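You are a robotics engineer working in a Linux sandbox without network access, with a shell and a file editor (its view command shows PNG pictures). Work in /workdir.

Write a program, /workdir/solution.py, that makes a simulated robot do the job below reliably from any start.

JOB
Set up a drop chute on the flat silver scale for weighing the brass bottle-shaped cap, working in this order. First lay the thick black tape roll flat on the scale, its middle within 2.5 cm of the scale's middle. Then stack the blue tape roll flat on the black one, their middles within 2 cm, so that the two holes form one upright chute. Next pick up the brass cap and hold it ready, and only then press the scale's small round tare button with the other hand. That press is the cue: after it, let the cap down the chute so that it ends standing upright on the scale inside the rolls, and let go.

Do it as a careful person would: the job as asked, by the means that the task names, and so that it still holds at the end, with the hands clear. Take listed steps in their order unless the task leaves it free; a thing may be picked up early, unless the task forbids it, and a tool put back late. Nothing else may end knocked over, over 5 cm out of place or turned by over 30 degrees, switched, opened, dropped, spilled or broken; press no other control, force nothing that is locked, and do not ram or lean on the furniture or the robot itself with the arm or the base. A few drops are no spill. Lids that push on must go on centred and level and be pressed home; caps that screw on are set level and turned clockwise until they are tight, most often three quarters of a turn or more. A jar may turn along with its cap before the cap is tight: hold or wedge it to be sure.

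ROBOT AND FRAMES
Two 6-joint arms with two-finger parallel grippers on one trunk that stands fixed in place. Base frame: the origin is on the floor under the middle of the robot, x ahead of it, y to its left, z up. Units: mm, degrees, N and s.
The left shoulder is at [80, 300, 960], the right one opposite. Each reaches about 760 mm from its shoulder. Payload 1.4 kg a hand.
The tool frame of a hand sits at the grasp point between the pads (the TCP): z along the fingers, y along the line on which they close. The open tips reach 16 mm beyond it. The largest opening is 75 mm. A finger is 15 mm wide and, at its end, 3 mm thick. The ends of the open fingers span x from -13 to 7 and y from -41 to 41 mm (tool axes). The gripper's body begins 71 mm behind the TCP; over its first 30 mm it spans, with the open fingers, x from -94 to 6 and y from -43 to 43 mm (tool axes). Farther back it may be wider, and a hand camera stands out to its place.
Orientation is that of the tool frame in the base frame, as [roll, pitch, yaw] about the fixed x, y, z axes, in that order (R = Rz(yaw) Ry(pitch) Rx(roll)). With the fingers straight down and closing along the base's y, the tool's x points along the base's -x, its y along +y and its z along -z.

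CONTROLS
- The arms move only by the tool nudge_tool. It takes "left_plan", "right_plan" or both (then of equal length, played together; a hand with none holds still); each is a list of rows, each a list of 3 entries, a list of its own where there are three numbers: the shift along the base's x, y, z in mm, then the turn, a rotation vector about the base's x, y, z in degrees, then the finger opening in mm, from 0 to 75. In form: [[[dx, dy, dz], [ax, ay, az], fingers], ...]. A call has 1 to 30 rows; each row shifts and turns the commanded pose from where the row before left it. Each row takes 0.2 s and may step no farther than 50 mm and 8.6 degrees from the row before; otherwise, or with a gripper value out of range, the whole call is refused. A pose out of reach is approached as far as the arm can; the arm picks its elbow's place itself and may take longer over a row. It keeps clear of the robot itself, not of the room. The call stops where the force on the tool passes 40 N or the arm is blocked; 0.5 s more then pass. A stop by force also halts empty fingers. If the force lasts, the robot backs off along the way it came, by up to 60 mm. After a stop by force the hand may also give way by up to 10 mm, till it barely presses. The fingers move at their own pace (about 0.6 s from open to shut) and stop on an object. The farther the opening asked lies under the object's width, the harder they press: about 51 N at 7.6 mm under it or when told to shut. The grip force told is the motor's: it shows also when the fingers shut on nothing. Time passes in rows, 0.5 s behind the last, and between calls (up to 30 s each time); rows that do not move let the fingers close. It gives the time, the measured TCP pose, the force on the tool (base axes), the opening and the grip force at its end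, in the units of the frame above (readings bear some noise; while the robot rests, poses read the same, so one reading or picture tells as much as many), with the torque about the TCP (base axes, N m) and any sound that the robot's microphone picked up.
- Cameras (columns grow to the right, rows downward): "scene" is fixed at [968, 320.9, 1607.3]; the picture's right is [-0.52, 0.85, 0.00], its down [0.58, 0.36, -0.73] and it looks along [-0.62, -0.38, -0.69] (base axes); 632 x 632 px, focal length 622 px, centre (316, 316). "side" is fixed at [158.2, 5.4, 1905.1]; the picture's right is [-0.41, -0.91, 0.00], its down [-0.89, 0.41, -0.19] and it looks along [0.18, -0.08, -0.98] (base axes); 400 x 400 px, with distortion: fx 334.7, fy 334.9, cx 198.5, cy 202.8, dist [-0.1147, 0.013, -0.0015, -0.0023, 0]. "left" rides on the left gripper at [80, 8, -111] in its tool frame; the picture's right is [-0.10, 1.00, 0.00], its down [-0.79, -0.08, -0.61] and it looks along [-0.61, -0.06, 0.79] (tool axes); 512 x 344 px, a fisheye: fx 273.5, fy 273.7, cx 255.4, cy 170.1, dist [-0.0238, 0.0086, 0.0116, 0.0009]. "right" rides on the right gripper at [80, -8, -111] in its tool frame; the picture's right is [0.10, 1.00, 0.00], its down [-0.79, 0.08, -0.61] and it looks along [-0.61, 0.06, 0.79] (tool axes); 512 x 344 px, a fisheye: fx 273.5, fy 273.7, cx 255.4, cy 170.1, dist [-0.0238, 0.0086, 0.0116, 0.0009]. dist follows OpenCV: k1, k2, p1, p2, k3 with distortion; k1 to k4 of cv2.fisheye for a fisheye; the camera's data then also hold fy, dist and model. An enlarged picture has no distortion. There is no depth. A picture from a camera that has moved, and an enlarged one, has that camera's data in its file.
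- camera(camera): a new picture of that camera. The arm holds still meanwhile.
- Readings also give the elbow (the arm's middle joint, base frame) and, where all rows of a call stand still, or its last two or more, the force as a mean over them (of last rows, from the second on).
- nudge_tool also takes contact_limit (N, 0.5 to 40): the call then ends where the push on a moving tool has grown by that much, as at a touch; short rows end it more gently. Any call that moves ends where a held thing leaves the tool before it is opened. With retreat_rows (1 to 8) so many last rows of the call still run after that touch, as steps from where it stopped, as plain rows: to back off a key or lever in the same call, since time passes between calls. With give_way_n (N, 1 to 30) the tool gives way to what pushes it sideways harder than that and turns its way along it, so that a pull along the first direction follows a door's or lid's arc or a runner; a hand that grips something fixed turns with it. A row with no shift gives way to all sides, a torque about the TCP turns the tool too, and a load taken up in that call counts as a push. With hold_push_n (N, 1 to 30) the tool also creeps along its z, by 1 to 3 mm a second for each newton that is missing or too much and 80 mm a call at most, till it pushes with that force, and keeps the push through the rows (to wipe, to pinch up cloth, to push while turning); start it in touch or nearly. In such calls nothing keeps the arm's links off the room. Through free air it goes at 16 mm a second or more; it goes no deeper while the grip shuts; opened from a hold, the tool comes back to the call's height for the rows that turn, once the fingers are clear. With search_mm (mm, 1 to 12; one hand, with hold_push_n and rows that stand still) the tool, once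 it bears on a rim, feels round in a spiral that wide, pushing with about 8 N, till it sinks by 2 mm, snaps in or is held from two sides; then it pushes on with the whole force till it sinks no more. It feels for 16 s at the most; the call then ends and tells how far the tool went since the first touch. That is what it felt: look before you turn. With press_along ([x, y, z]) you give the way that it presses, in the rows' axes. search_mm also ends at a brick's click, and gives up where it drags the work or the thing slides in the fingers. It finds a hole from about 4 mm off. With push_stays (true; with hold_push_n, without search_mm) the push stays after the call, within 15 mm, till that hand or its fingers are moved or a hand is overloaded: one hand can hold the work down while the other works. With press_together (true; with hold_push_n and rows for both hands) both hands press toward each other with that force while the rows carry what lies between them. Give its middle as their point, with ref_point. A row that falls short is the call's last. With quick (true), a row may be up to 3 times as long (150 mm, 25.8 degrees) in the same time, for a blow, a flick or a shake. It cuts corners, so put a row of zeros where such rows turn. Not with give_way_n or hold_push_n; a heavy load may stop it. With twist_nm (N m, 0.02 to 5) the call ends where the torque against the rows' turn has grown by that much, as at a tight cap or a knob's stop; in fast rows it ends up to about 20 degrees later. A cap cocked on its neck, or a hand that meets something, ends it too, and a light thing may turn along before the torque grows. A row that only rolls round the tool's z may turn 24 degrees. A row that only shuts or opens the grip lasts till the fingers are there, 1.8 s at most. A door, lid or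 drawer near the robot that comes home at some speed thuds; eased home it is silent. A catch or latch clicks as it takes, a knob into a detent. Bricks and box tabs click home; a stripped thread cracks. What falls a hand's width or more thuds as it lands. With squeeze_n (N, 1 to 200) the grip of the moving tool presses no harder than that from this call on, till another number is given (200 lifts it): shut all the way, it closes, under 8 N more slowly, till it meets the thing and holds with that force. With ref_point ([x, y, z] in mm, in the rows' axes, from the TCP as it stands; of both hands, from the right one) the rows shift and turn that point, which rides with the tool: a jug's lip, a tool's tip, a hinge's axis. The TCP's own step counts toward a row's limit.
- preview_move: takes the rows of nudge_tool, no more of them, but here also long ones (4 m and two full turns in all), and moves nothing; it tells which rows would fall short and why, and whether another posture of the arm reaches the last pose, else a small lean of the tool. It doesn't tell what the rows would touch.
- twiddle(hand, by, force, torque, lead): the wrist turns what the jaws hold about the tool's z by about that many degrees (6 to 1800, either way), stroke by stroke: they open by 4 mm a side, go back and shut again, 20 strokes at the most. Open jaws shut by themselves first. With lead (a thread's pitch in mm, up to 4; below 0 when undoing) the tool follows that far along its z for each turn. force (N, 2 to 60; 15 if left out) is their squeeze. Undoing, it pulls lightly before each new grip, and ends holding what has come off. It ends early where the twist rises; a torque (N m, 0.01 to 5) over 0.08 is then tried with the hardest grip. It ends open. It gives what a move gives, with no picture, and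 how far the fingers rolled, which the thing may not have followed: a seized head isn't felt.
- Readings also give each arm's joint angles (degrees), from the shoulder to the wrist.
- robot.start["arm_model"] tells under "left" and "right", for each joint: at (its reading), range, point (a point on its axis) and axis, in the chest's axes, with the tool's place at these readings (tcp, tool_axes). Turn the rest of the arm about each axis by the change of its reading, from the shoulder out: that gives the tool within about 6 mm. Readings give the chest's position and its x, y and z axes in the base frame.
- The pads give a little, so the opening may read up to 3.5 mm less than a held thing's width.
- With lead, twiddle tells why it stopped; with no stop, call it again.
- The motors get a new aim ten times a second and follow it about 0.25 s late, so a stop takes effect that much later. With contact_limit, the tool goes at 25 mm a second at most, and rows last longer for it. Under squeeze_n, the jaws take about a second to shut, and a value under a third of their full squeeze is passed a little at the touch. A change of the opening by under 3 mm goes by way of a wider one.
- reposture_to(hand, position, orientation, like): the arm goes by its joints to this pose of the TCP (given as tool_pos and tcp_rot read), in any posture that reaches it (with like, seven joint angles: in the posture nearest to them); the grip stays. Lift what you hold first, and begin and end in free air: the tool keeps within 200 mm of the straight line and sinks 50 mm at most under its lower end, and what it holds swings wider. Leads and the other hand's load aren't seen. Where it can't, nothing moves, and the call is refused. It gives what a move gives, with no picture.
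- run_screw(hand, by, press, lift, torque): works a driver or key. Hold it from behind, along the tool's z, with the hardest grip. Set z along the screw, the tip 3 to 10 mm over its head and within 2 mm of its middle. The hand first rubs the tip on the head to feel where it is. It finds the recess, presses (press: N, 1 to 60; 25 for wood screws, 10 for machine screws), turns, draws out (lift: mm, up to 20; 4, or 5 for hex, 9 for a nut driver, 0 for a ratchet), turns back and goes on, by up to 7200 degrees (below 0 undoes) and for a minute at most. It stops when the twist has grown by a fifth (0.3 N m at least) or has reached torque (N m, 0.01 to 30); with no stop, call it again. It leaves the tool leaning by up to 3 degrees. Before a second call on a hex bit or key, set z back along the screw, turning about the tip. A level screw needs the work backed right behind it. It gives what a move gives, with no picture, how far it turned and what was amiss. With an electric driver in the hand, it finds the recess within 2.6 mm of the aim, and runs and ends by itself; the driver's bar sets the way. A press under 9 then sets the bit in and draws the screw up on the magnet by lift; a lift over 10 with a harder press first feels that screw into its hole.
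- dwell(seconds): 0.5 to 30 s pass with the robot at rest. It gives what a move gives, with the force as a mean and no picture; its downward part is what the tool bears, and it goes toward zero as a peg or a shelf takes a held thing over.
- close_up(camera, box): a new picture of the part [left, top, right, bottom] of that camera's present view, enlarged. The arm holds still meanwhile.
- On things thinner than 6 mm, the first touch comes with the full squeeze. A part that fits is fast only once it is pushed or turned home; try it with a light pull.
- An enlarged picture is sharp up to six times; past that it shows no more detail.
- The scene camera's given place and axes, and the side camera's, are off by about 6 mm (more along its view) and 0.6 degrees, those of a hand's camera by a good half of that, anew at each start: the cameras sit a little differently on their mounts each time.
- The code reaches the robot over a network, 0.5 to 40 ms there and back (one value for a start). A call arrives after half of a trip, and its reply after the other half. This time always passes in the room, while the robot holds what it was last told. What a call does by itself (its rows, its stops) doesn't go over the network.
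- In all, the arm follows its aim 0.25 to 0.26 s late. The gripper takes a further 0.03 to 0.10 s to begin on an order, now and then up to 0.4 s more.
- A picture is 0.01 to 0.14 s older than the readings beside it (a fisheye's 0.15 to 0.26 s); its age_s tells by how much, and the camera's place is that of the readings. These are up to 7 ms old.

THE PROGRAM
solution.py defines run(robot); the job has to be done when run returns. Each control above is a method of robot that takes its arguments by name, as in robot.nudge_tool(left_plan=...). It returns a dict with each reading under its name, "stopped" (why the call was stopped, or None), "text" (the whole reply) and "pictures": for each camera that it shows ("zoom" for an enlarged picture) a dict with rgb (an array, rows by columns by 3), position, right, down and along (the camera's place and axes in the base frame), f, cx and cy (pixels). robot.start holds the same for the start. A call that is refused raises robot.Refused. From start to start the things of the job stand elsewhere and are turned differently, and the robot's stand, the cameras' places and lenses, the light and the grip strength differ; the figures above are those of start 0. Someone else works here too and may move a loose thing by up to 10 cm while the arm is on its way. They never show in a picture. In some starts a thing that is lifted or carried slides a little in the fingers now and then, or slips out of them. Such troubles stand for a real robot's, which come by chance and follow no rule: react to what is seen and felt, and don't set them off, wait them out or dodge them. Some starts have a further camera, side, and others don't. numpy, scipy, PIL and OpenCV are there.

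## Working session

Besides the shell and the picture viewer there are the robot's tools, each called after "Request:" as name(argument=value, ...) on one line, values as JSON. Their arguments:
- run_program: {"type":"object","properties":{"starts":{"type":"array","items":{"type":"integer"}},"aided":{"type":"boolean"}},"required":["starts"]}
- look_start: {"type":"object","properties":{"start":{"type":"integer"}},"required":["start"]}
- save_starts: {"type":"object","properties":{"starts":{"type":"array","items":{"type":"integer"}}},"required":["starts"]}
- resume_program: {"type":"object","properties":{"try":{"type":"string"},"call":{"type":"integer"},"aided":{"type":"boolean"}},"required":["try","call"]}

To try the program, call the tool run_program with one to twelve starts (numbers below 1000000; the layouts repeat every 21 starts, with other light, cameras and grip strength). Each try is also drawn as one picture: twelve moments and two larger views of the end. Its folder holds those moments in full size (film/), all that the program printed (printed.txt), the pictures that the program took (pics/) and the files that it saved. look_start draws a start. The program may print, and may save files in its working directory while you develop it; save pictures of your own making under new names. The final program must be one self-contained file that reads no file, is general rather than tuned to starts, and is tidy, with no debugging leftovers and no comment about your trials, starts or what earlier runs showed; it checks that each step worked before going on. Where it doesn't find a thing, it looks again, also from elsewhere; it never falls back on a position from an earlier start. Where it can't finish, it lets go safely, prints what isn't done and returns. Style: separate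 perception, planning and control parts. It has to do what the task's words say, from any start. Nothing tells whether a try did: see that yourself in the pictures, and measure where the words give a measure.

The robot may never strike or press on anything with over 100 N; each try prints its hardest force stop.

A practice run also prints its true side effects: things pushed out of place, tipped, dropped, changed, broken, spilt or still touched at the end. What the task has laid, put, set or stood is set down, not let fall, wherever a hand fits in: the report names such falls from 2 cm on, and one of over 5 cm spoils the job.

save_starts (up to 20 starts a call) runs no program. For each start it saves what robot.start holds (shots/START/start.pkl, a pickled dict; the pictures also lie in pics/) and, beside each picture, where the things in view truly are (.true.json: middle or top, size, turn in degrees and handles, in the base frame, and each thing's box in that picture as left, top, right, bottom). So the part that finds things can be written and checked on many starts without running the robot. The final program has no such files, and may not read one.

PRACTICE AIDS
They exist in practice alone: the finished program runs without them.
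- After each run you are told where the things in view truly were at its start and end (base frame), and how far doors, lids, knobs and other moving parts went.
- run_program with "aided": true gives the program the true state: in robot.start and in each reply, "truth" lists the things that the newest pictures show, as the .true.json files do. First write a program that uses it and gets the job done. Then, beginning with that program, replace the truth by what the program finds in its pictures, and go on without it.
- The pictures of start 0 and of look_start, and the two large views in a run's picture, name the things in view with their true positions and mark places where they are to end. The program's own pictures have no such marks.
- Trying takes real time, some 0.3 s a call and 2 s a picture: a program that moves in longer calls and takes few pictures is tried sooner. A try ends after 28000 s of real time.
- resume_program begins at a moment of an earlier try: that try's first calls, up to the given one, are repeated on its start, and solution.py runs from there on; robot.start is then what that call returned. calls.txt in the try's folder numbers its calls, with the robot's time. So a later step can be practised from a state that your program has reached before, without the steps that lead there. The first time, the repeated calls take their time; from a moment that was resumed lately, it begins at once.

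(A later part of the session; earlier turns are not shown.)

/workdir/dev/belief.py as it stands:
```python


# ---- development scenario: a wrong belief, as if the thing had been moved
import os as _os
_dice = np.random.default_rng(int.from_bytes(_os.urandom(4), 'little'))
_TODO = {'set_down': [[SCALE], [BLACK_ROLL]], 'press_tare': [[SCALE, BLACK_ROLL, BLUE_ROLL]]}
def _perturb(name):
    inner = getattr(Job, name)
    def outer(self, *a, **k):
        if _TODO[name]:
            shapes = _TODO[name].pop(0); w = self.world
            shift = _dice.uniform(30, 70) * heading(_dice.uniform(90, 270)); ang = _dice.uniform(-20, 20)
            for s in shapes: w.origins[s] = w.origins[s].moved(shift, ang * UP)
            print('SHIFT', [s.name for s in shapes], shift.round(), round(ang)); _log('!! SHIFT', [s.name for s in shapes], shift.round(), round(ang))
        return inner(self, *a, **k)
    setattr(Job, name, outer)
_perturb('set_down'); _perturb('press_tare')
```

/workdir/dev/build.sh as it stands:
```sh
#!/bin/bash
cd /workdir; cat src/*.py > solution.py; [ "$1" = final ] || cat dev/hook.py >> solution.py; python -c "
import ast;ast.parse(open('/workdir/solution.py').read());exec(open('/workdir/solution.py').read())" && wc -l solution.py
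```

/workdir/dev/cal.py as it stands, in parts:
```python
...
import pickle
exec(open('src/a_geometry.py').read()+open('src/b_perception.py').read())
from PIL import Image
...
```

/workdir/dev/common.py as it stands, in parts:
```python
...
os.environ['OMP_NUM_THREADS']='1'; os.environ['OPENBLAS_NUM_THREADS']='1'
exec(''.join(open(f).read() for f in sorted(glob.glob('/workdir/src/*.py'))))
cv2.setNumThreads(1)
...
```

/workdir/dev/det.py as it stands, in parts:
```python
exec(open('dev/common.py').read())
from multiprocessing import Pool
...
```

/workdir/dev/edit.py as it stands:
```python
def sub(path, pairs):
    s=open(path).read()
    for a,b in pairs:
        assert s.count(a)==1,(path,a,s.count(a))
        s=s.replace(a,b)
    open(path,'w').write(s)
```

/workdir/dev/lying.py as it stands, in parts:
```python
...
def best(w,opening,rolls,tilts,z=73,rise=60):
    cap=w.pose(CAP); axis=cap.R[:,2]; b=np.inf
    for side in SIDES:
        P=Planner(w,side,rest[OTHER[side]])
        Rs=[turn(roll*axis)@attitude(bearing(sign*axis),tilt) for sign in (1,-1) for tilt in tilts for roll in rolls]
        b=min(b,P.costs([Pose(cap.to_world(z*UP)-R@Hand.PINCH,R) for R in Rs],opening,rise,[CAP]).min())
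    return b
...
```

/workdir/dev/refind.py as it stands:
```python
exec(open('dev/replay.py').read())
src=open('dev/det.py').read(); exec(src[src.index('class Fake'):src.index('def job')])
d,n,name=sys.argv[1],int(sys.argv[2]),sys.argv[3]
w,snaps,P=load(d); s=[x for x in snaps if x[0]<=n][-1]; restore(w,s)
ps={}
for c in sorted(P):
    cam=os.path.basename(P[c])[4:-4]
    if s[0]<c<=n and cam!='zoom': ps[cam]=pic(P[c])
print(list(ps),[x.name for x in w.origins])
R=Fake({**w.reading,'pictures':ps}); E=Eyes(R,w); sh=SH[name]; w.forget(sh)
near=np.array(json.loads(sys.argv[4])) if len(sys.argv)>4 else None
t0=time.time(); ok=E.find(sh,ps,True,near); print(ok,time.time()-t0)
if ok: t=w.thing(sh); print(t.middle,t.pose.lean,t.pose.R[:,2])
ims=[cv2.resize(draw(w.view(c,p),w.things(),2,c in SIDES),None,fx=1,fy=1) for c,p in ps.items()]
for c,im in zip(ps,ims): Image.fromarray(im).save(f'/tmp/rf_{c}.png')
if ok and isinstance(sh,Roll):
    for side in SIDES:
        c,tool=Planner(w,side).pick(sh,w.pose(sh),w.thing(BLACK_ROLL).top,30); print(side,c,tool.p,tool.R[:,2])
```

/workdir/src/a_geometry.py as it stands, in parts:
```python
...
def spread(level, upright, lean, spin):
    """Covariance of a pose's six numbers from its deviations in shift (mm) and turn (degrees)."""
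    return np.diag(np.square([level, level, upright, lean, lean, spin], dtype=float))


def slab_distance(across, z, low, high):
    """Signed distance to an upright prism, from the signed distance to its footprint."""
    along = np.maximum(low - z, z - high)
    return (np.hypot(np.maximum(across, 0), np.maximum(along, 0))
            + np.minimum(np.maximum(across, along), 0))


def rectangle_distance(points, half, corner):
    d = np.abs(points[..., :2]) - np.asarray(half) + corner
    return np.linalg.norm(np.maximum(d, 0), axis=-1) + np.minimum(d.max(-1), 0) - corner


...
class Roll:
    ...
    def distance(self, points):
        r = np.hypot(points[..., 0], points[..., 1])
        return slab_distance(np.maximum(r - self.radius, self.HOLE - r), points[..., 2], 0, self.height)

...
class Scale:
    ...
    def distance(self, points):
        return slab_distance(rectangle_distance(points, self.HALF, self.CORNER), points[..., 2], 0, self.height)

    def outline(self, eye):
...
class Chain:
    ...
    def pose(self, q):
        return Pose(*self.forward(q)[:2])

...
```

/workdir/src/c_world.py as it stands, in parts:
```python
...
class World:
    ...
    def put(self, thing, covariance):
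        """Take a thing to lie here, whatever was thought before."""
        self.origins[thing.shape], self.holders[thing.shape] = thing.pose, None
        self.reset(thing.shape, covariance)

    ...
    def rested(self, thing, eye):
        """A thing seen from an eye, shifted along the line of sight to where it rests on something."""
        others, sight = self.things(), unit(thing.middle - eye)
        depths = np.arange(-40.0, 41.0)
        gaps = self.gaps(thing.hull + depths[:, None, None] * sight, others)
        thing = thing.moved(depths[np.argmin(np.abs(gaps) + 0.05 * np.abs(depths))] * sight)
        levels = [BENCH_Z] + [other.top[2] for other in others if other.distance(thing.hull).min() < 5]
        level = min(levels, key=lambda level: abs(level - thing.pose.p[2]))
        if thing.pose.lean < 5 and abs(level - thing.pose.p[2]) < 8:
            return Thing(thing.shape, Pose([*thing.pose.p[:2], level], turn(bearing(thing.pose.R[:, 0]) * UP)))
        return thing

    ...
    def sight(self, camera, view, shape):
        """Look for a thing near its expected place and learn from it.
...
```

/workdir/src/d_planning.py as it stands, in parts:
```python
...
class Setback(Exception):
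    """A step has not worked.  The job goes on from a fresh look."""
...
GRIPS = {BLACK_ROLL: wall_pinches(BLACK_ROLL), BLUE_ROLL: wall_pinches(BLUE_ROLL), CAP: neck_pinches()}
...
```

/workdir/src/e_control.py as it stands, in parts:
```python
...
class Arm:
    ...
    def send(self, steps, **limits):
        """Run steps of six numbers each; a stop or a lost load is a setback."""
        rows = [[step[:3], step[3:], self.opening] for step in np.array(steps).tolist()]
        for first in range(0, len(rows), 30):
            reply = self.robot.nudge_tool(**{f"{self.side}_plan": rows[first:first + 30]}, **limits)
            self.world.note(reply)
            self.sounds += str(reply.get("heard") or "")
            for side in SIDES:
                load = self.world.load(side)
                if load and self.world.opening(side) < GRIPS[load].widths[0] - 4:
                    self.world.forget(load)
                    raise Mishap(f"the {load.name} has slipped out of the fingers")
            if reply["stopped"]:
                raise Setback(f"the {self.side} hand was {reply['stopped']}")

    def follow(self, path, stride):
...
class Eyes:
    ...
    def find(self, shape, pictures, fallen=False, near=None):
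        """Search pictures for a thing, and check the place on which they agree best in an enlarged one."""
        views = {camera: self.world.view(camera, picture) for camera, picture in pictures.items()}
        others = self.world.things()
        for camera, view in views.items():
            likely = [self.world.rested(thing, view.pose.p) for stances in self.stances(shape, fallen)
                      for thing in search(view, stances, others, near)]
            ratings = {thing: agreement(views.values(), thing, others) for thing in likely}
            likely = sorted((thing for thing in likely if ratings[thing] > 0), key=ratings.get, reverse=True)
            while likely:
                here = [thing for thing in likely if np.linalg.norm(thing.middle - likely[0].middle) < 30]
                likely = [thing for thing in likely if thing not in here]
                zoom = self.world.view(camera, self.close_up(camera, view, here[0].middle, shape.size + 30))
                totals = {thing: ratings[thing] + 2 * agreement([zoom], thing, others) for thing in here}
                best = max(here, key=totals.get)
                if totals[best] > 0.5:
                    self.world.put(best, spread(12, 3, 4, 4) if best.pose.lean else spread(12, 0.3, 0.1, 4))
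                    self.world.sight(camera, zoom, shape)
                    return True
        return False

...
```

```bash
cd /workdir && for s in 19 1 17; do echo "=== $s"; awk '/SHIFT .*blue/{f=1} f' runs/028_start$s/log.txt | grep -v "^ *[0-9]* t[0-9]\|-- place\|-- pick\|-- touch" | cut -c1-150 | head -42; done
```

```text
=== 19
305 !! SHIFT ['scale', 'black roll', 'blue roll'] [-37.  -2.   0.] 11
305 == press_tare left right
306 == hold_ready left right
309 LOOK scene   b0:0.94 bra:0.81>[-1 4 5] sca:0.00 blu:0.00 
311 LOOK right   bra:- sca:0.00 blu:0.76 corr [-17.5 12.7 -9.0 0.5 0.1 0.3]
313 LOOK scene zoom  b0:1.00 bra:0.80>[-0 3 3] sca:0.00 blu:0.00 
313 LOOK side zoom  b0:1.00 bra:- sca:0.00 blu:0.00 
317 == find_again scale
318 -- find  scale True 9.6s
318 !! press_tare left right Mishap('the scale has moved')
318 == clear_hands
323 LOOK scene   b0:0.95 bra:0.00 blu:0.00 sca:0.98 
325 LOOK left   b1:1.00 bra:0.77>[-1 -4 -3] blu:0.98>[38 2 0] corr [0.5 1.1 0.1 0.3 -0.1 -0.0]
325 == put_aside left
325 == set_down left
327 LOOK scene   b0:0.95 bra:0.92>[2 -3 -4] blu:1.00 bla:0.00 sca:1.00 
329 LOOK left   b0:0.87 bra:0.68 blu:0.99 corr [-0.8 -0.9 -0.1 -0.0 0.2 -0.1]
333 LOOK left   b0:0.81 bra:0.82 corr [-0.2 0.2 -0.8 0.1 0.2 -0.0]
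339 LOOK scene   b0:0.95 bra:0.89 blu:1.00 bla:0.00 sca:1.00 
341 LOOK left   b0:0.87 bra:0.79 corr [0.3 0.2 0.4 -0.0 -0.1 0.0]
342 == survey
343 LOOK scene   b0:0.95 bra:0.87 blu:1.00 bla:0.00 sca:1.00 
343 == shift blue roll
343 == take_hold left blue roll
346 LOOK scene   b0:0.95 bra:0.88 blu:1.00 bla:0.00 sca:1.00 
348 LOOK left   b0:0.88 b1:0.97 bra:0.88 blu:0.99 corr [0.8 0.6 0.8 -0.0 -0.2 0.0]
352 LOOK scene   b0:0.94 bra:0.88 blu:1.00 bla:0.00 sca:1.00 
354 LOOK left   b0:0.86 b1:0.92 bra:0.80 blu:0.99 corr [0.1 -0.3 -0.3 -0.1 0.1 -0.0]
358 LOOK left   b0:0.96 b1:0.97 bra:0.81 blu:0.98 sca:0.72 corr [-0.3 -1.1 -0.3 -0.0 0.1 -0.1]
361 LOOK scene   b0:0.95 bra:0.88 blu:1.00 bla:0.00 sca:0.97 
363 LOOK left   b0:0.92 b1:0.97 bra:0.83 blu:0.95 corr [-0.5 -0.0 0.7 -0.0 -0.0 -0.0]
365 LOOK scene zoom  blu:1.00 bla:0.00 sca:0.93 
365 LOOK side zoom  blu:0.99 sca:0.97 
369 == find_again black roll
371 -- find  black roll False 68.2s
371 == set_down left
373 LOOK scene   b0:0.95 bra:0.76 blu:0.97 sca:0.96 bla:0.00 
375 LOOK left   b0:0.97 blu:0.93 sca:0.88 bla:0.00 corr [0.5 -1.0 -0.2 -0.1 -0.0 -0.1]
377 LOOK scene zoom  blu:- sca:0.93 bla:0.00 
377 LOOK side zoom  blu:- sca:1.00 bla:0.00 
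381 == find_again black roll
382 -- find  black roll True 49.7s
=== 1
137 !! SHIFT ['scale', 'black roll', 'blue roll'] [-33.  53.   0.] -17
137 == press_tare left right
138 == hold_ready left right
141 LOOK scene   b0:0.93 b1:0.94 blu:0.00 bra:0.79 sca:0.00 
143 LOOK right   b0:0.85 b1:1.00 blu:0.00 bra:- sca:0.00 corr [-0.2 -1.1 -0.1 -0.2 0.1 -0.2]
145 LOOK scene zoom  blu:0.00 bra:0.95 
145 LOOK side zoom  blu:0.00 bra:- 
149 == find_again blue roll
150 -- find  blue roll True 40.4s
152 LOOK scene zoom  b0:0.97 bra:0.89 sca:0.00 bla:0.00 blu:0.97 
152 LOOK side zoom  bra:- sca:0.00 bla:0.00 blu:0.97 
156 == find_again scale
157 -- find  scale True 8.1s
157 !! press_tare left right Mishap('the scale has moved')
157 == clear_hands
162 LOOK scene   b0:0.94 b1:0.94 bra:0.84 bla:0.00 blu:0.98 sca:0.97 
164 LOOK left   b0:0.87 bra:0.96 blu:0.88 corr [-0.5 -0.5 -0.6 0.2 -0.1 -0.0]
166 LOOK scene zoom  bra:1.00 bla:0.00 blu:0.97 sca:0.89 
166 LOOK side zoom  bra:- bla:0.00 blu:0.99 sca:0.94 
170 == find_again black roll
171 -- find  black roll True 91.1s
171 == put_aside left
171 == set_down left
173 LOOK scene   b0:0.94 b1:0.92 bra:0.93 blu:0.98 sca:0.98 bla:0.56 
175 LOOK left   b0:0.86 bra:0.95 blu:0.82 corr [-0.6 -0.9 0.6 -0.1 -0.0 -0.2]
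181 LOOK left   b0:0.92 bra:0.88 blu:0.97 bla:0.00 corr [0.0 -0.1 -0.0 -0.0 -0.1 0.0]
188 LOOK scene   b0:0.94 b1:0.94 bra:0.90 blu:0.98 sca:0.98 bla:0.70 
190 LOOK left   b0:0.89 bra:0.90 blu:0.88 corr [-0.2 -0.3 0.2 0.0 -0.0 -0.0]
191 == survey
192 LOOK scene   b0:0.94 b1:0.94 bra:0.92 blu:0.98 sca:0.88 bla:0.71 
192 == shift blue roll
192 == take_hold right blue roll
195 LOOK scene   b0:0.94 b1:0.94 bra:0.92 blu:0.98 sca:0.91 bla:0.64 
197 LOOK right   b0:0.90 b1:0.99 bra:0.87 blu:1.00 bla:0.00 corr [0.4 -0.7 -0.5 0.0 -0.0 -0.1]
200 LOOK scene   b0:0.94 b1:0.94 bra:0.93 blu:0.94 sca:0.92 
202 LOOK right   b0:0.93 b1:0.97 bra:0.85 blu:1.00 bla:0.72 corr [0.5 -0.1 -0.8 -0.0 0.1 0.0]
207 LOOK right   b0:0.93 b1:0.92 sca:1.00 bla:0.00 corr [-0.0 0.0 0.2 -0.0 -0.0 0.1]
210 LOOK scene   b0:0.93 b1:0.92 bra:0.94 blu:0.93 sca:0.93 
212 LOOK right   b0:0.94 b1:0.89 blu:0.99 bla:0.00 corr [-0.2 0.4 -0.4 -0.0 -0.0 0.0]
214 LOOK scene zoom  bra:0.85 blu:0.88 sca:0.99 
214 LOOK side zoom  blu:1.00 sca:0.90 
218 == find_again black roll
=== 17
155 !! SHIFT ['scale', 'black roll', 'blue roll'] [-34.  24.   0.] -1
155 == press_tare left right
156 == hold_ready left right
159 LOOK scene   b0:0.89 b1:0.89 blu:0.00 bra:0.89 sca:0.80>[34 -24 -0] 
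161 LOOK right   b1:0.92 blu:0.00 bra:- sca:0.75 corr [-0.1 -1.0 -0.5 -0.2 -0.1 0.1]
163 LOOK scene zoom  blu:1.00>[34 -23 -0] bra:- sca:0.95 bla:0.00 
163 LOOK side zoom  blu:0.99 bra:- bla:0.00 
163 !! press_tare left right Mishap('the scale has moved')
163 == clear_hands
168 LOOK scene   b0:0.89 b1:0.92 blu:1.00 bra:0.94 sca:0.93 bla:0.00 
170 LOOK left   blu:0.86 bra:0.97 corr [-0.4 0.4 -0.9 0.2 -0.1 -0.0]
170 == put_aside left
170 == set_down left
172 LOOK scene   b0:0.90 b1:0.91 blu:1.00 bra:0.88 sca:0.92 bla:0.00 
174 LOOK left   b0:0.95 b1:0.67 blu:0.92 bra:0.97 corr [-0.4 -1.0 0.1 -0.3 0.2 -0.4]
181 LOOK left   b0:0.97 b1:0.50 blu:0.96 bra:0.98 sca:0.73 corr [0.1 -0.2 0.2 -0.1 -0.0 0.0]
187 LOOK scene   b0:0.89 b1:0.91 blu:1.00 bra:0.89 sca:0.93 bla:0.00 
189 LOOK left   b0:0.90 b1:0.75 blu:0.81 bra:1.00 corr [-0.1 -0.1 0.2 -0.0 0.0 0.0]
190 == survey
191 LOOK scene   b0:0.89 b1:0.91 blu:1.00 bra:0.89 sca:0.97 bla:0.00 
191 == shift blue roll
191 == take_hold right blue roll
194 LOOK scene   b0:0.89 b1:0.91 blu:1.00 bra:0.95 sca:0.99 bla:0.00 
196 LOOK right   b0:0.95 blu:0.99 bra:0.81 corr [0.7 -0.3 -0.7 -0.2 -0.0 -0.1]
199 LOOK scene   b0:0.90 b1:0.89 blu:0.99 bra:0.94 sca:0.99 bla:0.00 
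201 LOOK right   b0:0.98 blu:0.97 bla:0.00 corr [-0.1 0.2 -0.6 -0.1 0.1 0.0]
207 LOOK right   b0:0.88 blu:0.94 sca:0.94 bla:0.00 corr [-0.6 0.8 -0.2 -0.1 -0.1 0.1]
210 LOOK scene   b0:0.89 b1:0.89 blu:0.98>[2 2 1] bra:0.95 sca:0.98 bla:0.00 
212 LOOK right   blu:0.96 bla:0.00 corr [-0.2 -0.4 -0.8 0.0 0.1 -0.0]
214 LOOK scene zoom  blu:0.99 sca:0.85 bla:0.79>[34 -23 -0] 
214 LOOK side zoom  blu:0.85 
214 == set_down right
216 LOOK scene   b0:0.92 b1:0.91 blu:1.00 bra:0.88 sca:0.86 bla:0.94 
218 LOOK right   b0:0.87 b1:0.86 blu:0.98 bra:0.77 sca:0.76 bla:0.71 corr [-0.2 0.6 0.5 0.2 -0.1 0.1]
224 LOOK right   b1:0.89 blu:0.96 bra:0.99 sca:0.71 bla:0.00 corr [-0.1 0.3 0.1 0.1 -0.1 0.0]
231 LOOK scene   b0:0.90 b1:0.92 blu:0.98 bra:0.88 sca:0.86 bla:0.94 
233 LOOK right   b0:0.88 b1:0.94 blu:0.99 bra:0.81 sca:0.84 bla:0.77 corr [0.0 -0.2 0.2 -0.0 0.1 -0.2]
234 == clear_hands
234 == survey
235 LOOK scene   b0:0.89 b1:0.91 blu:0.98 bra:0.91 sca:0.93 bla:0.93 
235 == take_hold right blue roll
237 LOOK scene   b0:0.90 b1:0.91 blu:0.98 bra:0.87 sca:0.90 bla:0.93 
```

```bash
cd /workdir && cat > /tmp/e.py <<'EOF'
import sys; sys.path.insert(0,'dev')
from edit import sub
sub('src/a_geometry.py', [
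("""        return slab_distance(rectangle_distance(points, self.HALF, self.CORNER), points[..., 2], 0, self.height)
""", """        \"\"\"Solid down into the bench, so that nothing counts as lying under it.\"\"\"
        return slab_distance(rectangle_distance(points, self.HALF, self.CORNER), points[..., 2], -99, self.height)
"""),
])
sub('src/c_world.py', [
("np.abs(gaps) + 0.05 * np.abs(depths))]", "np.abs(gaps) + 0.4 * np.abs(depths * sight[2]))]"),
])
sub('src/e_control.py', [
("""                    self.world.put(best, spread(12, 3, 4, 4) if best.pose.lean else spread(12, 0.3, 0.1, 4))
""", """                    propped = shape in GRIPS and any(other.distance(best.hull).min() < 5 for other in others)
                    self.world.put(best, spread(12, 5, 5, 5) if best.pose.lean or propped else spread(12, 0.3, 0.1, 4))
"""),
("""                raise Setback(f"the {self.side} hand was {reply['stopped']}")
""", """                print(f"The robot reports: {reply['stopped']}.")
                raise Setback(f"a move of the {self.side} hand was stopped")
"""),
])
EOF
python /tmp/e.py; dev/build.sh; grep -n "find_again black" runs/028_start{15,6,19,1}/log.txt | head -20; cat > /tmp/rf.sh <<'EOF'
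python dev/refind.py runs/028_start15 99 "black roll" "[480,-180,940]" &
python dev/refind.py runs/028_start6 96 "black roll" "[400,170,940]" & wait
EOF
bash /tmp/rf.sh
```

```text
1958 solution.py
runs/028_start15/log.txt:96: 99 == find_again black roll
runs/028_start15/log.txt:104:110 == find_again black roll
runs/028_start15/log.txt:235:218 == find_again black roll
runs/028_start15/log.txt:250:237 == find_again black roll
runs/028_start15/log.txt:270:255 == find_again black roll
runs/028_start15/log.txt:285:274 == find_again black roll
runs/028_start15/log.txt:305:292 == find_again black roll
runs/028_start15/log.txt:320:311 == find_again black roll
runs/028_start15/log.txt:339:328 == find_again black roll
runs/028_start15/log.txt:354:347 == find_again black roll
runs/028_start15/log.txt:491:485 == find_again black roll
runs/028_start15/log.txt:516:497 == find_again black roll
runs/028_start15/log.txt:532:519 == find_again black roll
runs/028_start15/log.txt:539:527 == find_again black roll
runs/028_start15/log.txt:541:534 == find_again black roll
runs/028_start15/log.txt:605:585 == find_again black roll
runs/028_start15/log.txt:614:601 == find_again black roll
runs/028_start15/log.txt:630:615 == find_again black roll
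runs/028_start15/log.txt:638:627 == find_again black roll
runs/028_start15/log.txt:661:649 == find_again black roll
['scene', 'side', 'right'] ['start button', 'start button', 'blue roll', 'black roll', 'brass cap', 'scale']
True 15.335261106491089
[ 490.5 -197.7  941.7] 0.3094118854162462 [0. 0. 1.]
left inf [ 530.8 -221.4  952.3] [-0.2 -0.3 -0.9]
right inf [ 530.2 -172.9  952.2] [ 0.2 -0.3 -0.9]
['scene', 'side', 'left'] ['start button', 'start button', 'blue roll', 'black roll', 'brass cap', 'scale']
True 15.574800729751587
[418.9 189.7 941.2] 0.38915634147475425 [ 0. -0.  1.]
left 1.2719583152570506 [465.3 196.8 965.3] [ 0.2 -0.9 -0.3]
right inf [433.1 234.2 951.9] [ 0.3 -0.1 -0.9]
```

```bash
cd /workdir && nproc && (timeout 560 python dev/det.py $(seq 0 39) 2>&1 | sed 's/([0-9]*s)//g' | cut -c1-100) ; dev/build.sh && cat dev/belief.py >> solution.py && python -m py_compile solution.py && echo ok
```

```text
2
 0 S b1:13 b2:16 blue:12 black:12 cap:8 scale:14 zooms 6
 1 S b1:520!!! b2:24 blue:14 black:18 cap:MISSED scale:14 zooms 9
 2 S b1:13 b2:13 blue:12 black:13 cap:13 scale:11 zooms 6
 3 S b1:511!!! b2:9 blue:8 black:6 cap:7 scale:6 zooms 6
 4 S b1:2 b2:4 blue:2 black:4 cap:2 scale:2 zooms 6
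 5 S b1:519!!! b2:8 blue:14 black:11 cap:8 scale:14 zooms 6
 6 S b1:1 b2:508!!! blue:6 black:4 cap:4 scale:6 zooms 6
 7 S b1:5 b2:3 blue:4 black:2 cap:2 scale:3 zooms 6
 8 S b1:8 b2:7 blue:7 black:6 cap:MISSED scale:6 zooms 7
 9 S b1:500!!! b2:9 blue:7 black:6 cap:6 scale:6 zooms 6
10 S b1:12 b2:10 blue:10 black:8 cap:10 scale:10 zooms 6
11 S b1:13 b2:10 blue:10 black:13 cap:12 scale:10 zooms 6
12 S b1:517!!! b2:9 blue:8 black:8 cap:8 scale:7 zooms 6
13 S b1:512!!! b2:11 blue:7 black:11 cap:8 scale:12 zooms 6
14 S b1:6 b2:5 blue:4 black:3 cap:3 scale:4 zooms 6
15 S b1:10 b2:5 blue:6 black:4 cap:4 scale:4 zooms 6
16 S b1:514!!! b2:12 blue:3 black:6 cap:8 scale:4 zooms 6
17 S b1:18 b2:521!!! blue:11 black:11 cap:11 scale:11 zooms 6
18 S b1:6 b2:5 blue:4 black:4 cap:5 scale:5 zooms 6
19 S b1:10 b2:MISSED blue:9 black:10 cap:10 scale:8 zooms 6
20 S b1:517!!! b2:6 blue:4 black:3 cap:4 scale:2 zooms 6
21 S b1:18 b2:20 blue:16 black:17 cap:MISSED scale:16 zooms 14
22 S b1:513!!! b2:15 blue:11 black:12 cap:12 scale:11 zooms 6
23 S b1:9 b2:7 blue:10 black:9 cap:9 scale:9 zooms 6
24 S b1:21 b2:518!!! blue:18 black:12 cap:10 scale:15 zooms 6
25 S b1:5 b2:9 blue:5 black:8 cap:7 scale:5 zooms 6
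26 S b1:522!!! b2:21 blue:15 black:17 cap:15 scale:16 zooms 6
27 S b1:515!!! b2:17 blue:18 black:14 cap:14 scale:15 zooms 6
28 S b1:18 b2:15 blue:13 black:13 cap:MISSED scale:13 zooms 7
29 S b1:4 b2:3 blue:3 black:1 cap:MISSED scale:2 zooms 7
30 S b1:12 b2:514!!! blue:8 black:6 cap:6 scale:6 zooms 6
31 S b1:14 b2:12 blue:12 black:13 cap:12 scale:12 zooms 6
32 S b1:6 b2:7 blue:4 black:3 cap:5 scale:4 zooms 6
33 S b1:519!!! b2:4 blue:6 black:9 cap:10 scale:7 zooms 6
34 S b1:499!!! b2:18 blue:11 black:15 cap:13 scale:12 zooms 6
35 S b1:22 b2:7 blue:17 black:11 cap:12 scale:14 zooms 6
36 S b1:18 b2:19 blue:19 black:18 cap:17 scale:19 zooms 6
37 S b1:513!!! b2:3 blue:4 black:2 cap:2 scale:4 zooms 6
38 S b1:7 b2:521!!! blue:7 black:5 cap:5 scale:6 zooms 6
39 S b1:19 b2:18 blue:14 black:15 cap:16 scale:14 zooms 6
1958 solution.py
ok
```

```bash
cd /workdir && sed 's#/workdir/src/#/workdir/keep/src_022/#' dev/common.py > /tmp/common_old.py && sed 's#dev/common.py#/tmp/common_old.py#' dev/det.py > /tmp/det_old.py && python /tmp/det_old.py 1 8 21 28 29 19 | sed 's/([0-9]*s)//g'
```

```text
 1 S b1:520!!! b2:24 blue:14 black:18 cap:MISSED scale:14 zooms 8
 8 S b1:8 b2:7 blue:7 black:6 cap:MISSED scale:6 zooms 7
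21 S b1:17 b2:16 blue:13 black:15 cap:MISSED scale:14 zooms 13
28 S b1:18 b2:15 blue:13 black:13 cap:MISSED scale:13 zooms 7
29 S b1:4 b2:3 blue:3 black:1 cap:MISSED scale:2 zooms 7
19 S b1:10 b2:MISSED blue:9 black:10 cap:10 scale:8 zooms 6
```

Request:
run_program(starts=[1,6,15,19])

```text
start 1: the program ran to its end; ended at 519 s after 347 calls; force stops 0; side effects: none; picture: runs/029_start1/film.png
truly, at the start (base frame, mm): duct tape middle [551.0, 209.0, 924.0], turned -71.0 degrees; parts scale middle [520.0, 29.0, 909.0], turned -90.0 degrees; masking tape middle [525.0, -161.0, 912.0], turned 85.0 degrees; brass master cap middle [672.0, 138.0, 939.0], turned -89.0 degrees; parts scale tare button middle [434.0, -26.0, 919.0], slid to -0.0 (shut 0.0, open 2.0); pocket tray middle [718.0, -260.0, 915.0], turned -93.0 degrees; left start button middle [685.0, 455.0, 962.0], slid to -0.0 (shut 0.0, open 4.0)
truly, at the end (base frame, mm): duct tape middle [520.0, 29.0, 942.0], turned -101.0 degrees; parts scale middle [520.0, 29.0, 909.0], turned -90.0 degrees; masking tape middle [521.0, 31.0, 978.0], turned 112.0 degrees; brass master cap middle [520.0, 30.0, 957.0], turned -111.0 degrees; parts scale tare button middle [434.0, -26.0, 919.0], slid to -0.0 (shut 0.0, open 2.0); gauge plunger middle [445.0, -540.0, 1152.0], slid to -0.0 (shut 0.0, open 32.0); left start button middle [685.0, 455.0, 962.0], slid to -0.0 (shut 0.0, open 4.0)
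truly, parts that move: parts scale tare button slides from 0 (shut) to 2 (open) mm: -0 at the start, -0 to 2 on the way, -0 at the end; left start button slides from 0 (shut) to 4 (open) mm: -0 at the start, -0 to -0 on the way, -0 at the end; gauge plunger slides from 0 (shut) to 32 (open) mm: -0 at the start, -0 to -0 on the way, -0 at the end; right start button slides from 0 (shut) to 4 (open) mm: -0 at the start, -0 to -0 on the way, -0 at the end
Setback: the black roll has moved.
SHIFT ['scale'] [-51.  31.   0.] -9
SHIFT ['black roll'] [-20.  41.   0.] -14
SHIFT ['scale', 'black roll', 'blue roll'] [-8. 50.  0.] 9
Setback: the scale has moved.
Done: the cap stands upright in the chute on the tared scale.
calls 347 real 1108

start 6: the program ran to its end; ended at 1740 s after 823 calls; force stops 0; side effects: cap master tipped; cap master on the floor; picture: runs/029_start6/film.png
truly, at the start (base frame, mm): duct tape middle [433.0, 470.0, 924.0], turned 135.0 degrees; parts scale middle [421.0, 186.0, 909.0], turned 12.0 degrees; masking tape middle [389.0, -147.0, 912.0], turned 158.0 degrees; brass master cap middle [594.0, 440.0, 939.0], turned -38.0 degrees; parts scale tare button middle [493.0, 113.0, 919.0], slid to -0.0 (shut 0.0, open 2.0); gauge plunger middle [395.0, -740.0, 1152.0], slid to -0.0 (shut 0.0, open 32.0); left start button middle [635.0, 255.0, 962.0], slid to -0.0 (shut 0.0, open 4.0); count button middle [240.0, 690.0, 984.0], slid to -0.0 (shut 0.0, open 4.0); ring lift switch middle [360.0, 690.0, 987.0], turned to 0.0 degrees (shut 0.0, open 60.0)
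truly, at the end (base frame, mm): duct tape middle [423.0, 186.0, 942.0], turned 89.0 degrees; parts scale middle [422.0, 186.0, 909.0], turned 12.0 degrees; masking tape middle [423.0, 187.0, 978.0], turned -175.0 degrees; brass master cap middle [-113.0, 1073.0, 18.0], turned 38.0 degrees; parts scale tare button middle [493.0, 113.0, 919.0], slid to -0.0 (shut 0.0, open 2.0); count button middle [240.0, 690.0, 984.0], slid to -0.0 (shut 0.0, open 4.0); ring lift switch middle [360.0, 690.0, 987.0], turned to 0.0 degrees (shut 0.0, open 60.0); left start button middle [635.0, 255.0, 962.0], slid to -0.0 (shut 0.0, open 4.0); right start button middle [635.0, -255.0, 962.0], slid to -0.0 (shut 0.0, open 4.0); park button middle [240.0, 760.0, 984.0], slid to -0.0 (shut 0.0, open 4.0); pocket tray middle [668.0, -460.0, 915.0], turned -93.0 degrees
truly, parts that move: parts scale tare button slides from 0 (shut) to 2 (open) mm: -0 at the start, -0 to -0 on the way, -0 at the end; gauge plunger slides from 0 (shut) to 32 (open) mm: -0 at the start, -0 to -0 on the way, -0 at the end; left start button slides from 0 (shut) to 4 (open) mm: -0 at the start, -0 to -0 on the way, -0 at the end; count button slides from 0 (shut) to 4 (open) mm: -0 at the start, -0 to -0 on the way, -0 at the end; ring lift switch turns from 0 (shut) to 60 (open) degrees: 0 at the start, 0 to 0 on the way, 0 at the end; park button slides from 0 (shut) to 4 (open) mm: -0 at the start, -0 to -0 on the way, -0 at the end; red light switch turns from 0 (shut) to 60 (open) degrees: 60 at the start, 60 to 60 on the way, 60 at the end; right start button slides from 0 (shut) to 4 (open) mm: -0 at the start, -0 to -0 on the way, -0 at the end
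SHIFT ['scale'] [-15. -54.   0.] 10
SHIFT ['black roll'] [-40.  10.   0.] 14
SHIFT ['scale', 'black roll', 'blue roll'] [-40.   5.   0.] 18
Setback: the scale has moved.
Setback: the tare button has not clicked.
The robot reports: stopped in row 8 (left hand): the arm was blocked; the commanded pose is now the measured one.
Setback: a move of the left hand was stopped.
The robot reports: stopped in row 7 (left hand): the arm was blocked; the commanded pose is now the measured one.
Setback: a move of the left hand was stopped.
The robot reports: stopped in row 3 (left hand): the arm was blocked; the commanded pose is now the measured one.
Setback: a move of the left hand was stopped.
The robot reports: stopped in row 6 (left hand): the arm was blocked; the commanded pose is now the measured one.
Setback: a move of the left hand was stopped.
Setback: the brass cap is not to be seen.
Setback: the brass cap has moved.
Setback: the brass cap has moved.
Setback: the brass cap is not to be seen.
Setback: the brass cap is not to be seen.
Setback: the brass cap is not to be seen.
Setback: the brass cap is not to be seen.
The place of the brass cap is not known.
Not done: taring the scale and letting the cap down the chute.
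calls 823 real 3987

start 15: the program ran to its end; ended at 445 s after 306 calls; force stops 0; side effects: none; picture: runs/029_start15/film.png
truly, at the start (base frame, mm): duct tape middle [518.0, 34.0, 924.0], turned 178.0 degrees; parts scale middle [491.0, -198.0, 909.0], turned -87.0 degrees; masking tape middle [556.0, -446.0, 912.0], turned -93.0 degrees; brass master cap middle [644.0, -37.0, 939.0], turned 90.0 degrees; parts scale tare button middle [408.0, -257.0, 919.0], slid to -0.0 (shut 0.0, open 2.0); right start button middle [685.0, -305.0, 962.0], slid to -0.0 (shut 0.0, open 4.0); left start button middle [685.0, 205.0, 962.0], slid to -0.0 (shut 0.0, open 4.0)
truly, at the end (base frame, mm): duct tape middle [493.0, -198.0, 942.0], turned 158.0 degrees; parts scale middle [491.0, -198.0, 909.0], turned -87.0 degrees; masking tape middle [491.0, -200.0, 978.0], turned -61.0 degrees; brass master cap middle [493.0, -198.0, 957.0], turned 93.0 degrees; parts scale tare button middle [408.0, -257.0, 919.0], slid to -0.0 (shut 0.0, open 2.0); ring lift switch middle [410.0, 640.0, 987.0], turned to 0.0 degrees (shut 0.0, open 60.0); red light switch middle [410.0, 740.0, 987.0], turned to 60.0 degrees (shut 0.0, open 60.0); right start button middle [685.0, -305.0, 962.0], slid to -0.0 (shut 0.0, open 4.0); left start button middle [685.0, 205.0, 962.0], slid to -0.0 (shut 0.0, open 4.0)
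truly, parts that move: parts scale tare button slides from 0 (shut) to 2 (open) mm: -0 at the start, -0 to 2 on the way, -0 at the end; right start button slides from 0 (shut) to 4 (open) mm: -0 at the start, -0 to -0 on the way, -0 at the end; left start button slides from 0 (shut) to 4 (open) mm: -0 at the start, -0 to -0 on the way, -0 at the end; ring lift switch turns from 0 (shut) to 60 (open) degrees: 0 at the start, 0 to 0 on the way, 0 at the end; red light switch turns from 0 (shut) to 60 (open) degrees: 60 at the start, 60 to 60 on the way, 60 at the end; count button slides from 0 (shut) to 4 (open) mm: -0 at the start, -0 to -0 on the way, -0 at the end; park button slides from 0 (shut) to 4 (open) mm: -0 at the start, -0 to -0 on the way, -0 at the end; gauge plunger slides from 0 (shut) to 32 (open) mm: -0 at the start, -0 to -0 on the way, -0 at the end
SHIFT ['scale'] [-32. -18.   0.] 2
SHIFT ['black roll'] [ -7. -32.   0.] -16
SHIFT ['scale', 'black roll', 'blue roll'] [-24. -61.   0.] 12
Setback: the hands are in each other's way.
Done: the cap stands upright in the chute on the tared scale.
calls 306 real 930

start 19: the program ran to its end; ended at 800 s after 393 calls; force stops 0; side effects: none; picture: runs/029_start19/film.png
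truly, at the start (base frame, mm): duct tape middle [404.0, 456.0, 924.0], turned 15.0 degrees; parts scale middle [485.0, 163.0, 909.0], turned -89.0 degrees; masking tape middle [422.0, -55.0, 912.0], turned -109.0 degrees; brass master cap middle [583.0, 364.0, 939.0], turned -90.0 degrees; parts scale tare button middle [399.0, 107.0, 919.0], slid to -0.0 (shut 0.0, open 2.0); count button middle [240.0, 690.0, 984.0], slid to -0.0 (shut 0.0, open 4.0); ring lift switch middle [360.0, 690.0, 987.0], turned to 0.0 degrees (shut 0.0, open 60.0); park button middle [240.0, 760.0, 984.0], slid to -0.0 (shut 0.0, open 4.0); gauge plunger middle [395.0, -740.0, 1152.0], slid to -0.0 (shut 0.0, open 32.0); red light switch middle [360.0, 790.0, 987.0], turned to 60.0 degrees (shut 0.0, open 60.0); left start button middle [635.0, 255.0, 962.0], slid to -0.0 (shut 0.0, open 4.0)
truly, at the end (base frame, mm): duct tape middle [486.0, 161.0, 942.0], turned -30.0 degrees; parts scale middle [485.0, 163.0, 909.0], turned -89.0 degrees; masking tape middle [487.0, 160.0, 978.0], turned -64.0 degrees; brass master cap middle [486.0, 160.0, 957.0], turned -117.0 degrees; parts scale tare button middle [399.0, 107.0, 919.0], slid to -0.0 (shut 0.0, open 2.0); count button middle [240.0, 690.0, 984.0], slid to -0.0 (shut 0.0, open 4.0); ring lift switch middle [360.0, 690.0, 987.0], turned to 0.0 degrees (shut 0.0, open 60.0); left start button middle [635.0, 255.0, 962.0], slid to -0.0 (shut 0.0, open 4.0); right start button middle [635.0, -255.0, 962.0], slid to -0.0 (shut 0.0, open 4.0); park button middle [240.0, 760.0, 984.0], slid to -0.0 (shut 0.0, open 4.0); pocket tray middle [668.0, -460.0, 915.0], turned -93.0 degrees; red light switch middle [360.0, 790.0, 987.0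], turned to 60.0 degrees (shut 0.0, open 60.0)
truly, parts that move: parts scale tare button slides from 0 (shut) to 2 (open) mm: -0 at the start, -0 to 2 on the way, -0 at the end; count button slides from 0 (shut) to 4 (open) mm: -0 at the start, -0 to -0 on the way, -0 at the end; ring lift switch turns from 0 (shut) to 60 (open) degrees: 0 at the start, 0 to 0 on the way, 0 at the end; park button slides from 0 (shut) to 4 (open) mm: -0 at the start, -0 to -0 on the way, -0 at the end; gauge plunger slides from 0 (shut) to 32 (open) mm: -0 at the start, -0 to -0 on the way, -0 at the end; red light switch turns from 0 (shut) to 60 (open) degrees: 60 at the start, 60 to 60 on the way, 60 at the end; left start button slides from 0 (shut) to 4 (open) mm: -0 at the start, -0 to -0 on the way, -0 at the end; right start button slides from 0 (shut) to 4 (open) mm: -0 at the start, -0 to -0 on the way, -0 at the end
SHIFT ['scale'] [-22.  60.   0.] 5
SHIFT ['black roll'] [-49. -16.   0.] -13
SHIFT ['scale', 'black roll', 'blue roll'] [-47. -15.   0.] -14
Setback: the scale has moved.
Done: the cap stands upright in the chute on the tared scale.
calls 393 real 2202
```

```bash
cd /workdir && awk '/SHIFT .*blue/{f=1} f' runs/029_start6/log.txt | grep -v "^ *[0-9]* t[0-9]\|-- place\|-- pick\|-- touch" | cut -c1-160 | head -150
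```

```text
149 !! SHIFT ['scale', 'black roll', 'blue roll'] [-40.   5.   0.] 18
149 == press_tare left right
150 == hold_ready left right
153 LOOK scene   b0:0.98 b1:0.98 blu:0.00 bra:0.96 sca:0.00 
155 LOOK right   b0:0.00 blu:0.95 bra:- sca:0.00 bla:0.85 corr [-40.8 9.4 -4.4 0.2 1.0 1.2]
157 LOOK scene zoom  b0:0.78 blu:0.00 bra:0.93 sca:0.00 
157 LOOK side zoom  blu:0.91>[39 -5 0] bra:1.00 
161 == find_again scale
162 -- find  scale True 7.1s
162 !! press_tare left right Mishap('the scale has moved')
162 == clear_hands
167 LOOK scene   b0:0.98 b1:0.99 blu:1.00 bra:0.94 bla:0.00 sca:0.74 
169 LOOK left   b0:0.94 b1:1.00 blu:0.96 bra:0.94 corr [-0.4 0.7 0.0 -0.1 -0.0 0.1]
169 == put_aside left
169 == set_down left
171 LOOK scene   b0:0.96 b1:0.99 blu:1.00 bra:0.98 bla:0.00 sca:0.74 
173 LOOK left   b0:0.92 blu:0.97 bra:0.97 corr [-0.2 -0.5 0.2 0.0 -0.0 -0.1]
179 LOOK left   b0:0.94 blu:0.83 bra:0.99 corr [0.1 0.1 0.4 0.0 -0.1 0.1]
185 LOOK scene   b0:0.97 b1:0.98 blu:1.00 bra:0.83 bla:0.00 sca:0.75 
187 LOOK left   b0:0.92 blu:0.99 bra:0.86 corr [0.1 0.3 0.1 -0.0 -0.1 0.1]
188 == survey
189 LOOK scene   b0:0.97 b1:0.98 blu:1.00 bra:0.91 bla:0.00 sca:0.75 
189 == shift blue roll
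189 == take_hold left blue roll
192 LOOK scene   b0:0.99 b1:0.98 blu:1.00 bra:0.80 sca:0.79 
194 LOOK left   b0:0.89 b1:0.95 blu:1.00 sca:0.68 corr [0.2 0.3 0.3 0.1 -0.1 0.1]
198 LOOK scene   b0:0.97 b1:0.99 blu:0.99 bra:0.94 sca:0.81 
200 LOOK left   b0:0.82 b1:0.97 blu:1.00 sca:0.77 corr [0.0 -0.1 -0.1 0.0 0.0 0.0]
204 LOOK left   b0:0.89 b1:0.93 blu:0.99 sca:0.96 corr [0.5 -0.2 0.0 -0.0 0.0 -0.0]
207 LOOK scene   b0:0.97 b1:0.98 blu:0.98 bra:0.82 sca:0.79 
209 LOOK left   b1:0.98 blu:0.97 sca:0.90 corr [-0.4 -0.0 0.8 0.1 0.0 -0.1]
209 == set_down left
211 LOOK scene   b0:0.99 b1:0.98 blu:0.96 bra:0.82 bla:0.00 sca:0.74 
213 LOOK left   blu:0.95 corr [0.4 0.2 -0.4 -0.0 0.1 -0.0]
215 LOOK scene zoom  blu:- bla:0.00 sca:0.76 
215 LOOK side zoom  blu:- bla:0.00 sca:0.85 
219 == find_again black roll
220 -- find  black roll True 39.9s
225 LOOK left   blu:0.94 corr [-0.0 -0.0 0.0 0.0 0.0 -0.0]
232 LOOK scene   b0:0.97 b1:0.98 blu:1.00 bra:0.90 sca:0.76 bla:0.96 
234 LOOK left   blu:0.97 corr [-0.1 0.1 -1.2 0.1 -0.0 0.0]
235 == clear_hands
235 == survey
236 LOOK scene   b0:0.97 b1:0.98 blu:0.99 bra:0.93 sca:0.74 bla:0.96 
236 == take_hold left blue roll
238 LOOK scene   b0:0.98 b1:0.99 blu:1.00 bra:0.85 sca:0.76 bla:0.96 
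240 LOOK left   blu:0.98 corr [0.3 0.6 -0.7 0.1 -0.1 0.0]
244 LOOK scene   b0:0.98 b1:0.98 blu:1.00 bra:0.82 sca:0.73 bla:0.96 
246 LOOK left   blu:0.95 corr [-0.1 -0.3 -0.1 0.1 -0.0 -0.0]
251 LOOK left   blu:0.90 corr [-0.5 -0.8 -0.0 0.1 -0.1 -0.0]
255 LOOK scene   b0:0.97 b1:0.98 blu:0.99 bra:0.85 sca:0.74 bla:0.96 
257 LOOK left   blu:0.96 corr [0.1 0.4 -0.4 0.0 0.1 0.0]
257 == set_down left black roll
259 LOOK scene   b0:0.97 b1:0.98 blu:0.97 bra:0.94 sca:0.81 bla:0.91 
261 LOOK left   b1:0.95 blu:0.95 sca:0.76 bla:0.95 corr [-0.2 -0.9 0.5 -0.1 0.0 -0.2]
267 LOOK left   b1:0.97 blu:0.89 sca:0.83 corr [0.2 0.5 0.2 0.1 -0.1 0.2]
274 LOOK scene   b0:0.99 b1:0.98 blu:1.00 bra:0.91 sca:0.79 bla:0.68 
276 LOOK left   b0:0.90 b1:0.98 blu:0.99 sca:0.85 corr [0.0 -0.2 0.5 0.0 -0.1 -0.0]
277 == clear_hands
277 == survey
278 LOOK scene   b0:0.97 b1:0.98 blu:1.00 bra:0.83 sca:0.75 bla:0.69 
278 == take_hold left brass cap
281 LOOK scene   b0:0.98 b1:0.98 blu:1.00 bra:0.84 sca:0.73 bla:0.67 
283 LOOK left   b0:0.88 blu:0.98 bra:0.87 corr [0.1 0.7 0.9 -0.1 -0.2 0.2]
287 LOOK scene   b0:0.97 b1:0.98 blu:1.00 bra:0.85 sca:0.74 bla:0.70 
289 LOOK left   b0:0.91 blu:1.00 bra:0.85 corr [-0.0 0.2 0.1 -0.0 -0.0 0.1]
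294 LOOK left   b0:0.93 blu:0.92 bra:0.89 corr [-0.0 -0.3 0.2 -0.0 -0.0 -0.0]
298 LOOK scene   b0:0.97 b1:0.98 blu:1.00 bra:1.00 sca:0.74 bla:0.70 
300 LOOK left   b0:0.90 blu:0.98 bra:0.97 corr [-0.3 -0.2 -0.4 0.1 -0.0 -0.1]
300 == press_tare left right
301 == hold_ready left right
304 LOOK scene   b0:0.96 b1:0.98 blu:1.00 bra:1.00 sca:0.81 
306 LOOK right   b0:0.00 blu:0.00 bra:- sca:0.00 corr [0.0 0.0 0.0 0.0 -0.0 0.0]
308 LOOK scene zoom  b0:0.88 blu:1.00 bra:0.93 sca:0.69 
308 LOOK side zoom  blu:0.96 bra:1.00 sca:0.96 
312 == find_again scale
313 -- find  scale True 9.5s
318 LOOK right   b0:0.00 bra:- bla:0.00 sca:0.00 corr [0.0 0.0 0.0 -0.0 -0.0 0.0]
322 LOOK right   b0:0.00 bra:- bla:0.00 sca:0.00 corr [0.0 0.0 0.0 0.0 -0.0 0.0]
327 LOOK scene   b0:0.97 b1:0.99 blu:1.00 bra:1.00 sca:0.73 
329 LOOK right   b0:0.00 blu:0.00 bra:- bla:0.00 sca:0.00 corr [0.0 0.0 0.0 0.0 0.0 0.0]
331 LOOK scene zoom  b0:0.88 blu:1.00 bra:0.95 sca:0.63 
331 LOOK side zoom  blu:0.96 bra:1.00 sca:0.97 
335 == find_again scale
336 -- find  scale True 11.1s
341 LOOK right   b0:0.00 blu:0.00 bra:- bla:0.00 sca:0.00 corr [0.0 0.0 0.0 -0.0 -0.0 0.0]
345 LOOK right   b0:0.00 bra:- bla:0.00 sca:0.00 corr [0.0 0.0 0.0 -0.0 -0.0 0.0]
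350 LOOK scene   b0:0.98 b1:0.99 blu:1.00 bra:0.96 sca:0.69 
352 LOOK right   b0:0.00 blu:0.00 bra:- bla:0.00 sca:0.00 corr [0.0 0.0 0.0 0.0 0.0 -0.0]
354 LOOK scene zoom  b0:0.88 blu:1.00 bra:0.91 sca:0.62 
354 LOOK side zoom  blu:0.97 bra:1.00 sca:0.96 
358 == find_again scale
359 -- find  scale True 14.0s
363 LOOK right   b0:0.00 blu:0.00 bra:- bla:0.00 sca:0.00 corr [0.0 0.0 0.0 -0.0 0.0 -0.0]
367 LOOK right   b0:0.00 bra:- bla:0.00 sca:0.00 corr [0.0 0.0 0.0 -0.0 0.0 -0.0]
371 !! press_tare left right Setback('the tare button has not clicked')
371 == clear_hands
376 LOOK scene   b0:0.97 b1:0.98 blu:1.00 bra:0.96 bla:0.68 
378 LOOK left   b0:0.94 b1:1.00 blu:0.98 bra:0.87 corr [0.2 -0.1 0.1 -0.1 -0.0 0.0]
378 == put_aside left
378 == set_down left
380 LOOK scene   b0:0.97 b1:0.99 blu:1.00 bra:0.98 bla:0.68 
382 LOOK left   b1:0.98 blu:0.98 bra:0.88 corr [-0.0 -0.6 -0.2 0.1 0.0 -0.1]
393 LOOK left   b1:0.95 blu:0.94 bra:0.91 bla:0.67 corr [0.6 0.1 1.5 -0.3 -0.2 0.0]
402 !! set_down left Setback('a move of the left hand was stopped')
402 !! put_aside left Setback('a move of the left hand was stopped')
402 !! clear_hands Setback('a move of the left hand was stopped')
402 == clear_hands
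405 LOOK scene   b0:0.97 b1:0.98 blu:1.00 bra:0.00 bla:0.67 
407 LOOK left   b0:0.94 b1:1.00 blu:0.98 bra:0.52 corr [-0.4 -0.4 -0.5 0.1 0.1 -0.1]
407 == put_aside left
407 == set_down left
409 LOOK scene   b0:0.96 b1:0.98 blu:1.00 bra:0.00 bla:0.66 
411 LOOK left   b1:0.98 blu:0.98 bra:0.57 corr [-0.0 -0.2 -0.3 0.0 -0.0 -0.0]
422 LOOK left   b1:0.85 blu:0.95 bra:0.52 bla:0.68 corr [0.4 0.4 1.3 -0.2 -0.1 0.1]
431 !! set_down left Setback('a move of the left hand was stopped')
431 !! put_aside left Setback('a move of the left hand was stopped')
431 !! clear_hands Setback('a move of the left hand was stopped')
431 == clear_hands
434 LOOK scene   b0:0.97 b1:0.99 blu:1.00 bra:0.00 bla:0.67 
436 LOOK left   b0:0.79 b1:0.95 blu:0.98 bra:0.50 corr [-0.2 -0.0 -0.2 0.1 0.0 -0.0]
436 == put_aside left
436 == set_down left
438 LOOK scene   b0:0.97 b1:0.99 blu:1.00 bra:0.00 bla:0.65 
440 LOOK left   b0:0.79 b1:0.98 blu:0.99 bra:0.00 bla:0.57 corr [-0.4 -0.3 -0.2 0.2 0.0 0.0]
442 -- sight_swung  left True 0.5s
444 LOOK scene   b0:0.98 b1:0.98 blu:1.00 bra:0.92 bla:0.67 
446 LOOK left   b0:0.94 blu:1.00 bra:0.96 bla:0.96 corr [-0.9 -0.5 -0.4 0.0 0.1 -0.1]
457 LOOK left   b0:0.93 blu:1.00 bra:0.91 bla:0.94 corr [0.3 -0.2 1.9 -0.1 -0.2 -0.1]
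469 !! set_down left Setback('a move of the left hand was stopped')
469 !! put_aside left Setback('a move of the left hand was stopped')
469 !! clear_hands Setback('a move of the left hand was stopped')
469 == clear_hands
472 LOOK scene   b0:0.98 b1:0.98 blu:1.00 bra:0.80>[-4 2 3] bla:0.66 
474 LOOK left   b0:0.93 blu:1.00 bra:0.80>[-2 0 -2] bla:1.00 corr [-0.2 0.1 -1.6 0.2 0.1 0.1]
474 == put_aside left
474 == set_down left
476 LOOK scene   b0:0.97 b1:0.99 blu:1.00 bra:1.00 
478 LOOK left   b0:0.91 blu:1.00 bra:0.75 bla:0.97 corr [0.0 0.1 -0.2 0.0 0.0 0.1]
491 LOOK left   b0:0.92 blu:1.00 bra:0.70 bla:0.87 corr [0.4 -0.2 2.0 -0.1 -0.2 -0.1]
499 !! set_down left Setback('a move of the left hand was stopped')
499 !! put_aside left Setback('a move of the left hand was stopped')
499 !! clear_hands Setback('a move of the left hand was stopped')
499 == clear_hands
502 LOOK scene   b0:0.96 b1:0.99 blu:1.00 bra:1.00 
504 LOOK left   b0:0.94 blu:1.00 bra:0.73 bla:0.95 corr [-0.5 -0.1 -1.6 0.1 0.1 0.0]
504 == put_aside left
504 == set_down left
506 LOOK scene   b0:0.99 b1:0.98 blu:1.00 bra:0.91 bla:0.67 
508 LOOK left   b0:0.95 blu:0.98 bra:0.84 bla:0.80 corr [-0.1 -0.4 0.0 -0.0 0.0 -0.0]
```

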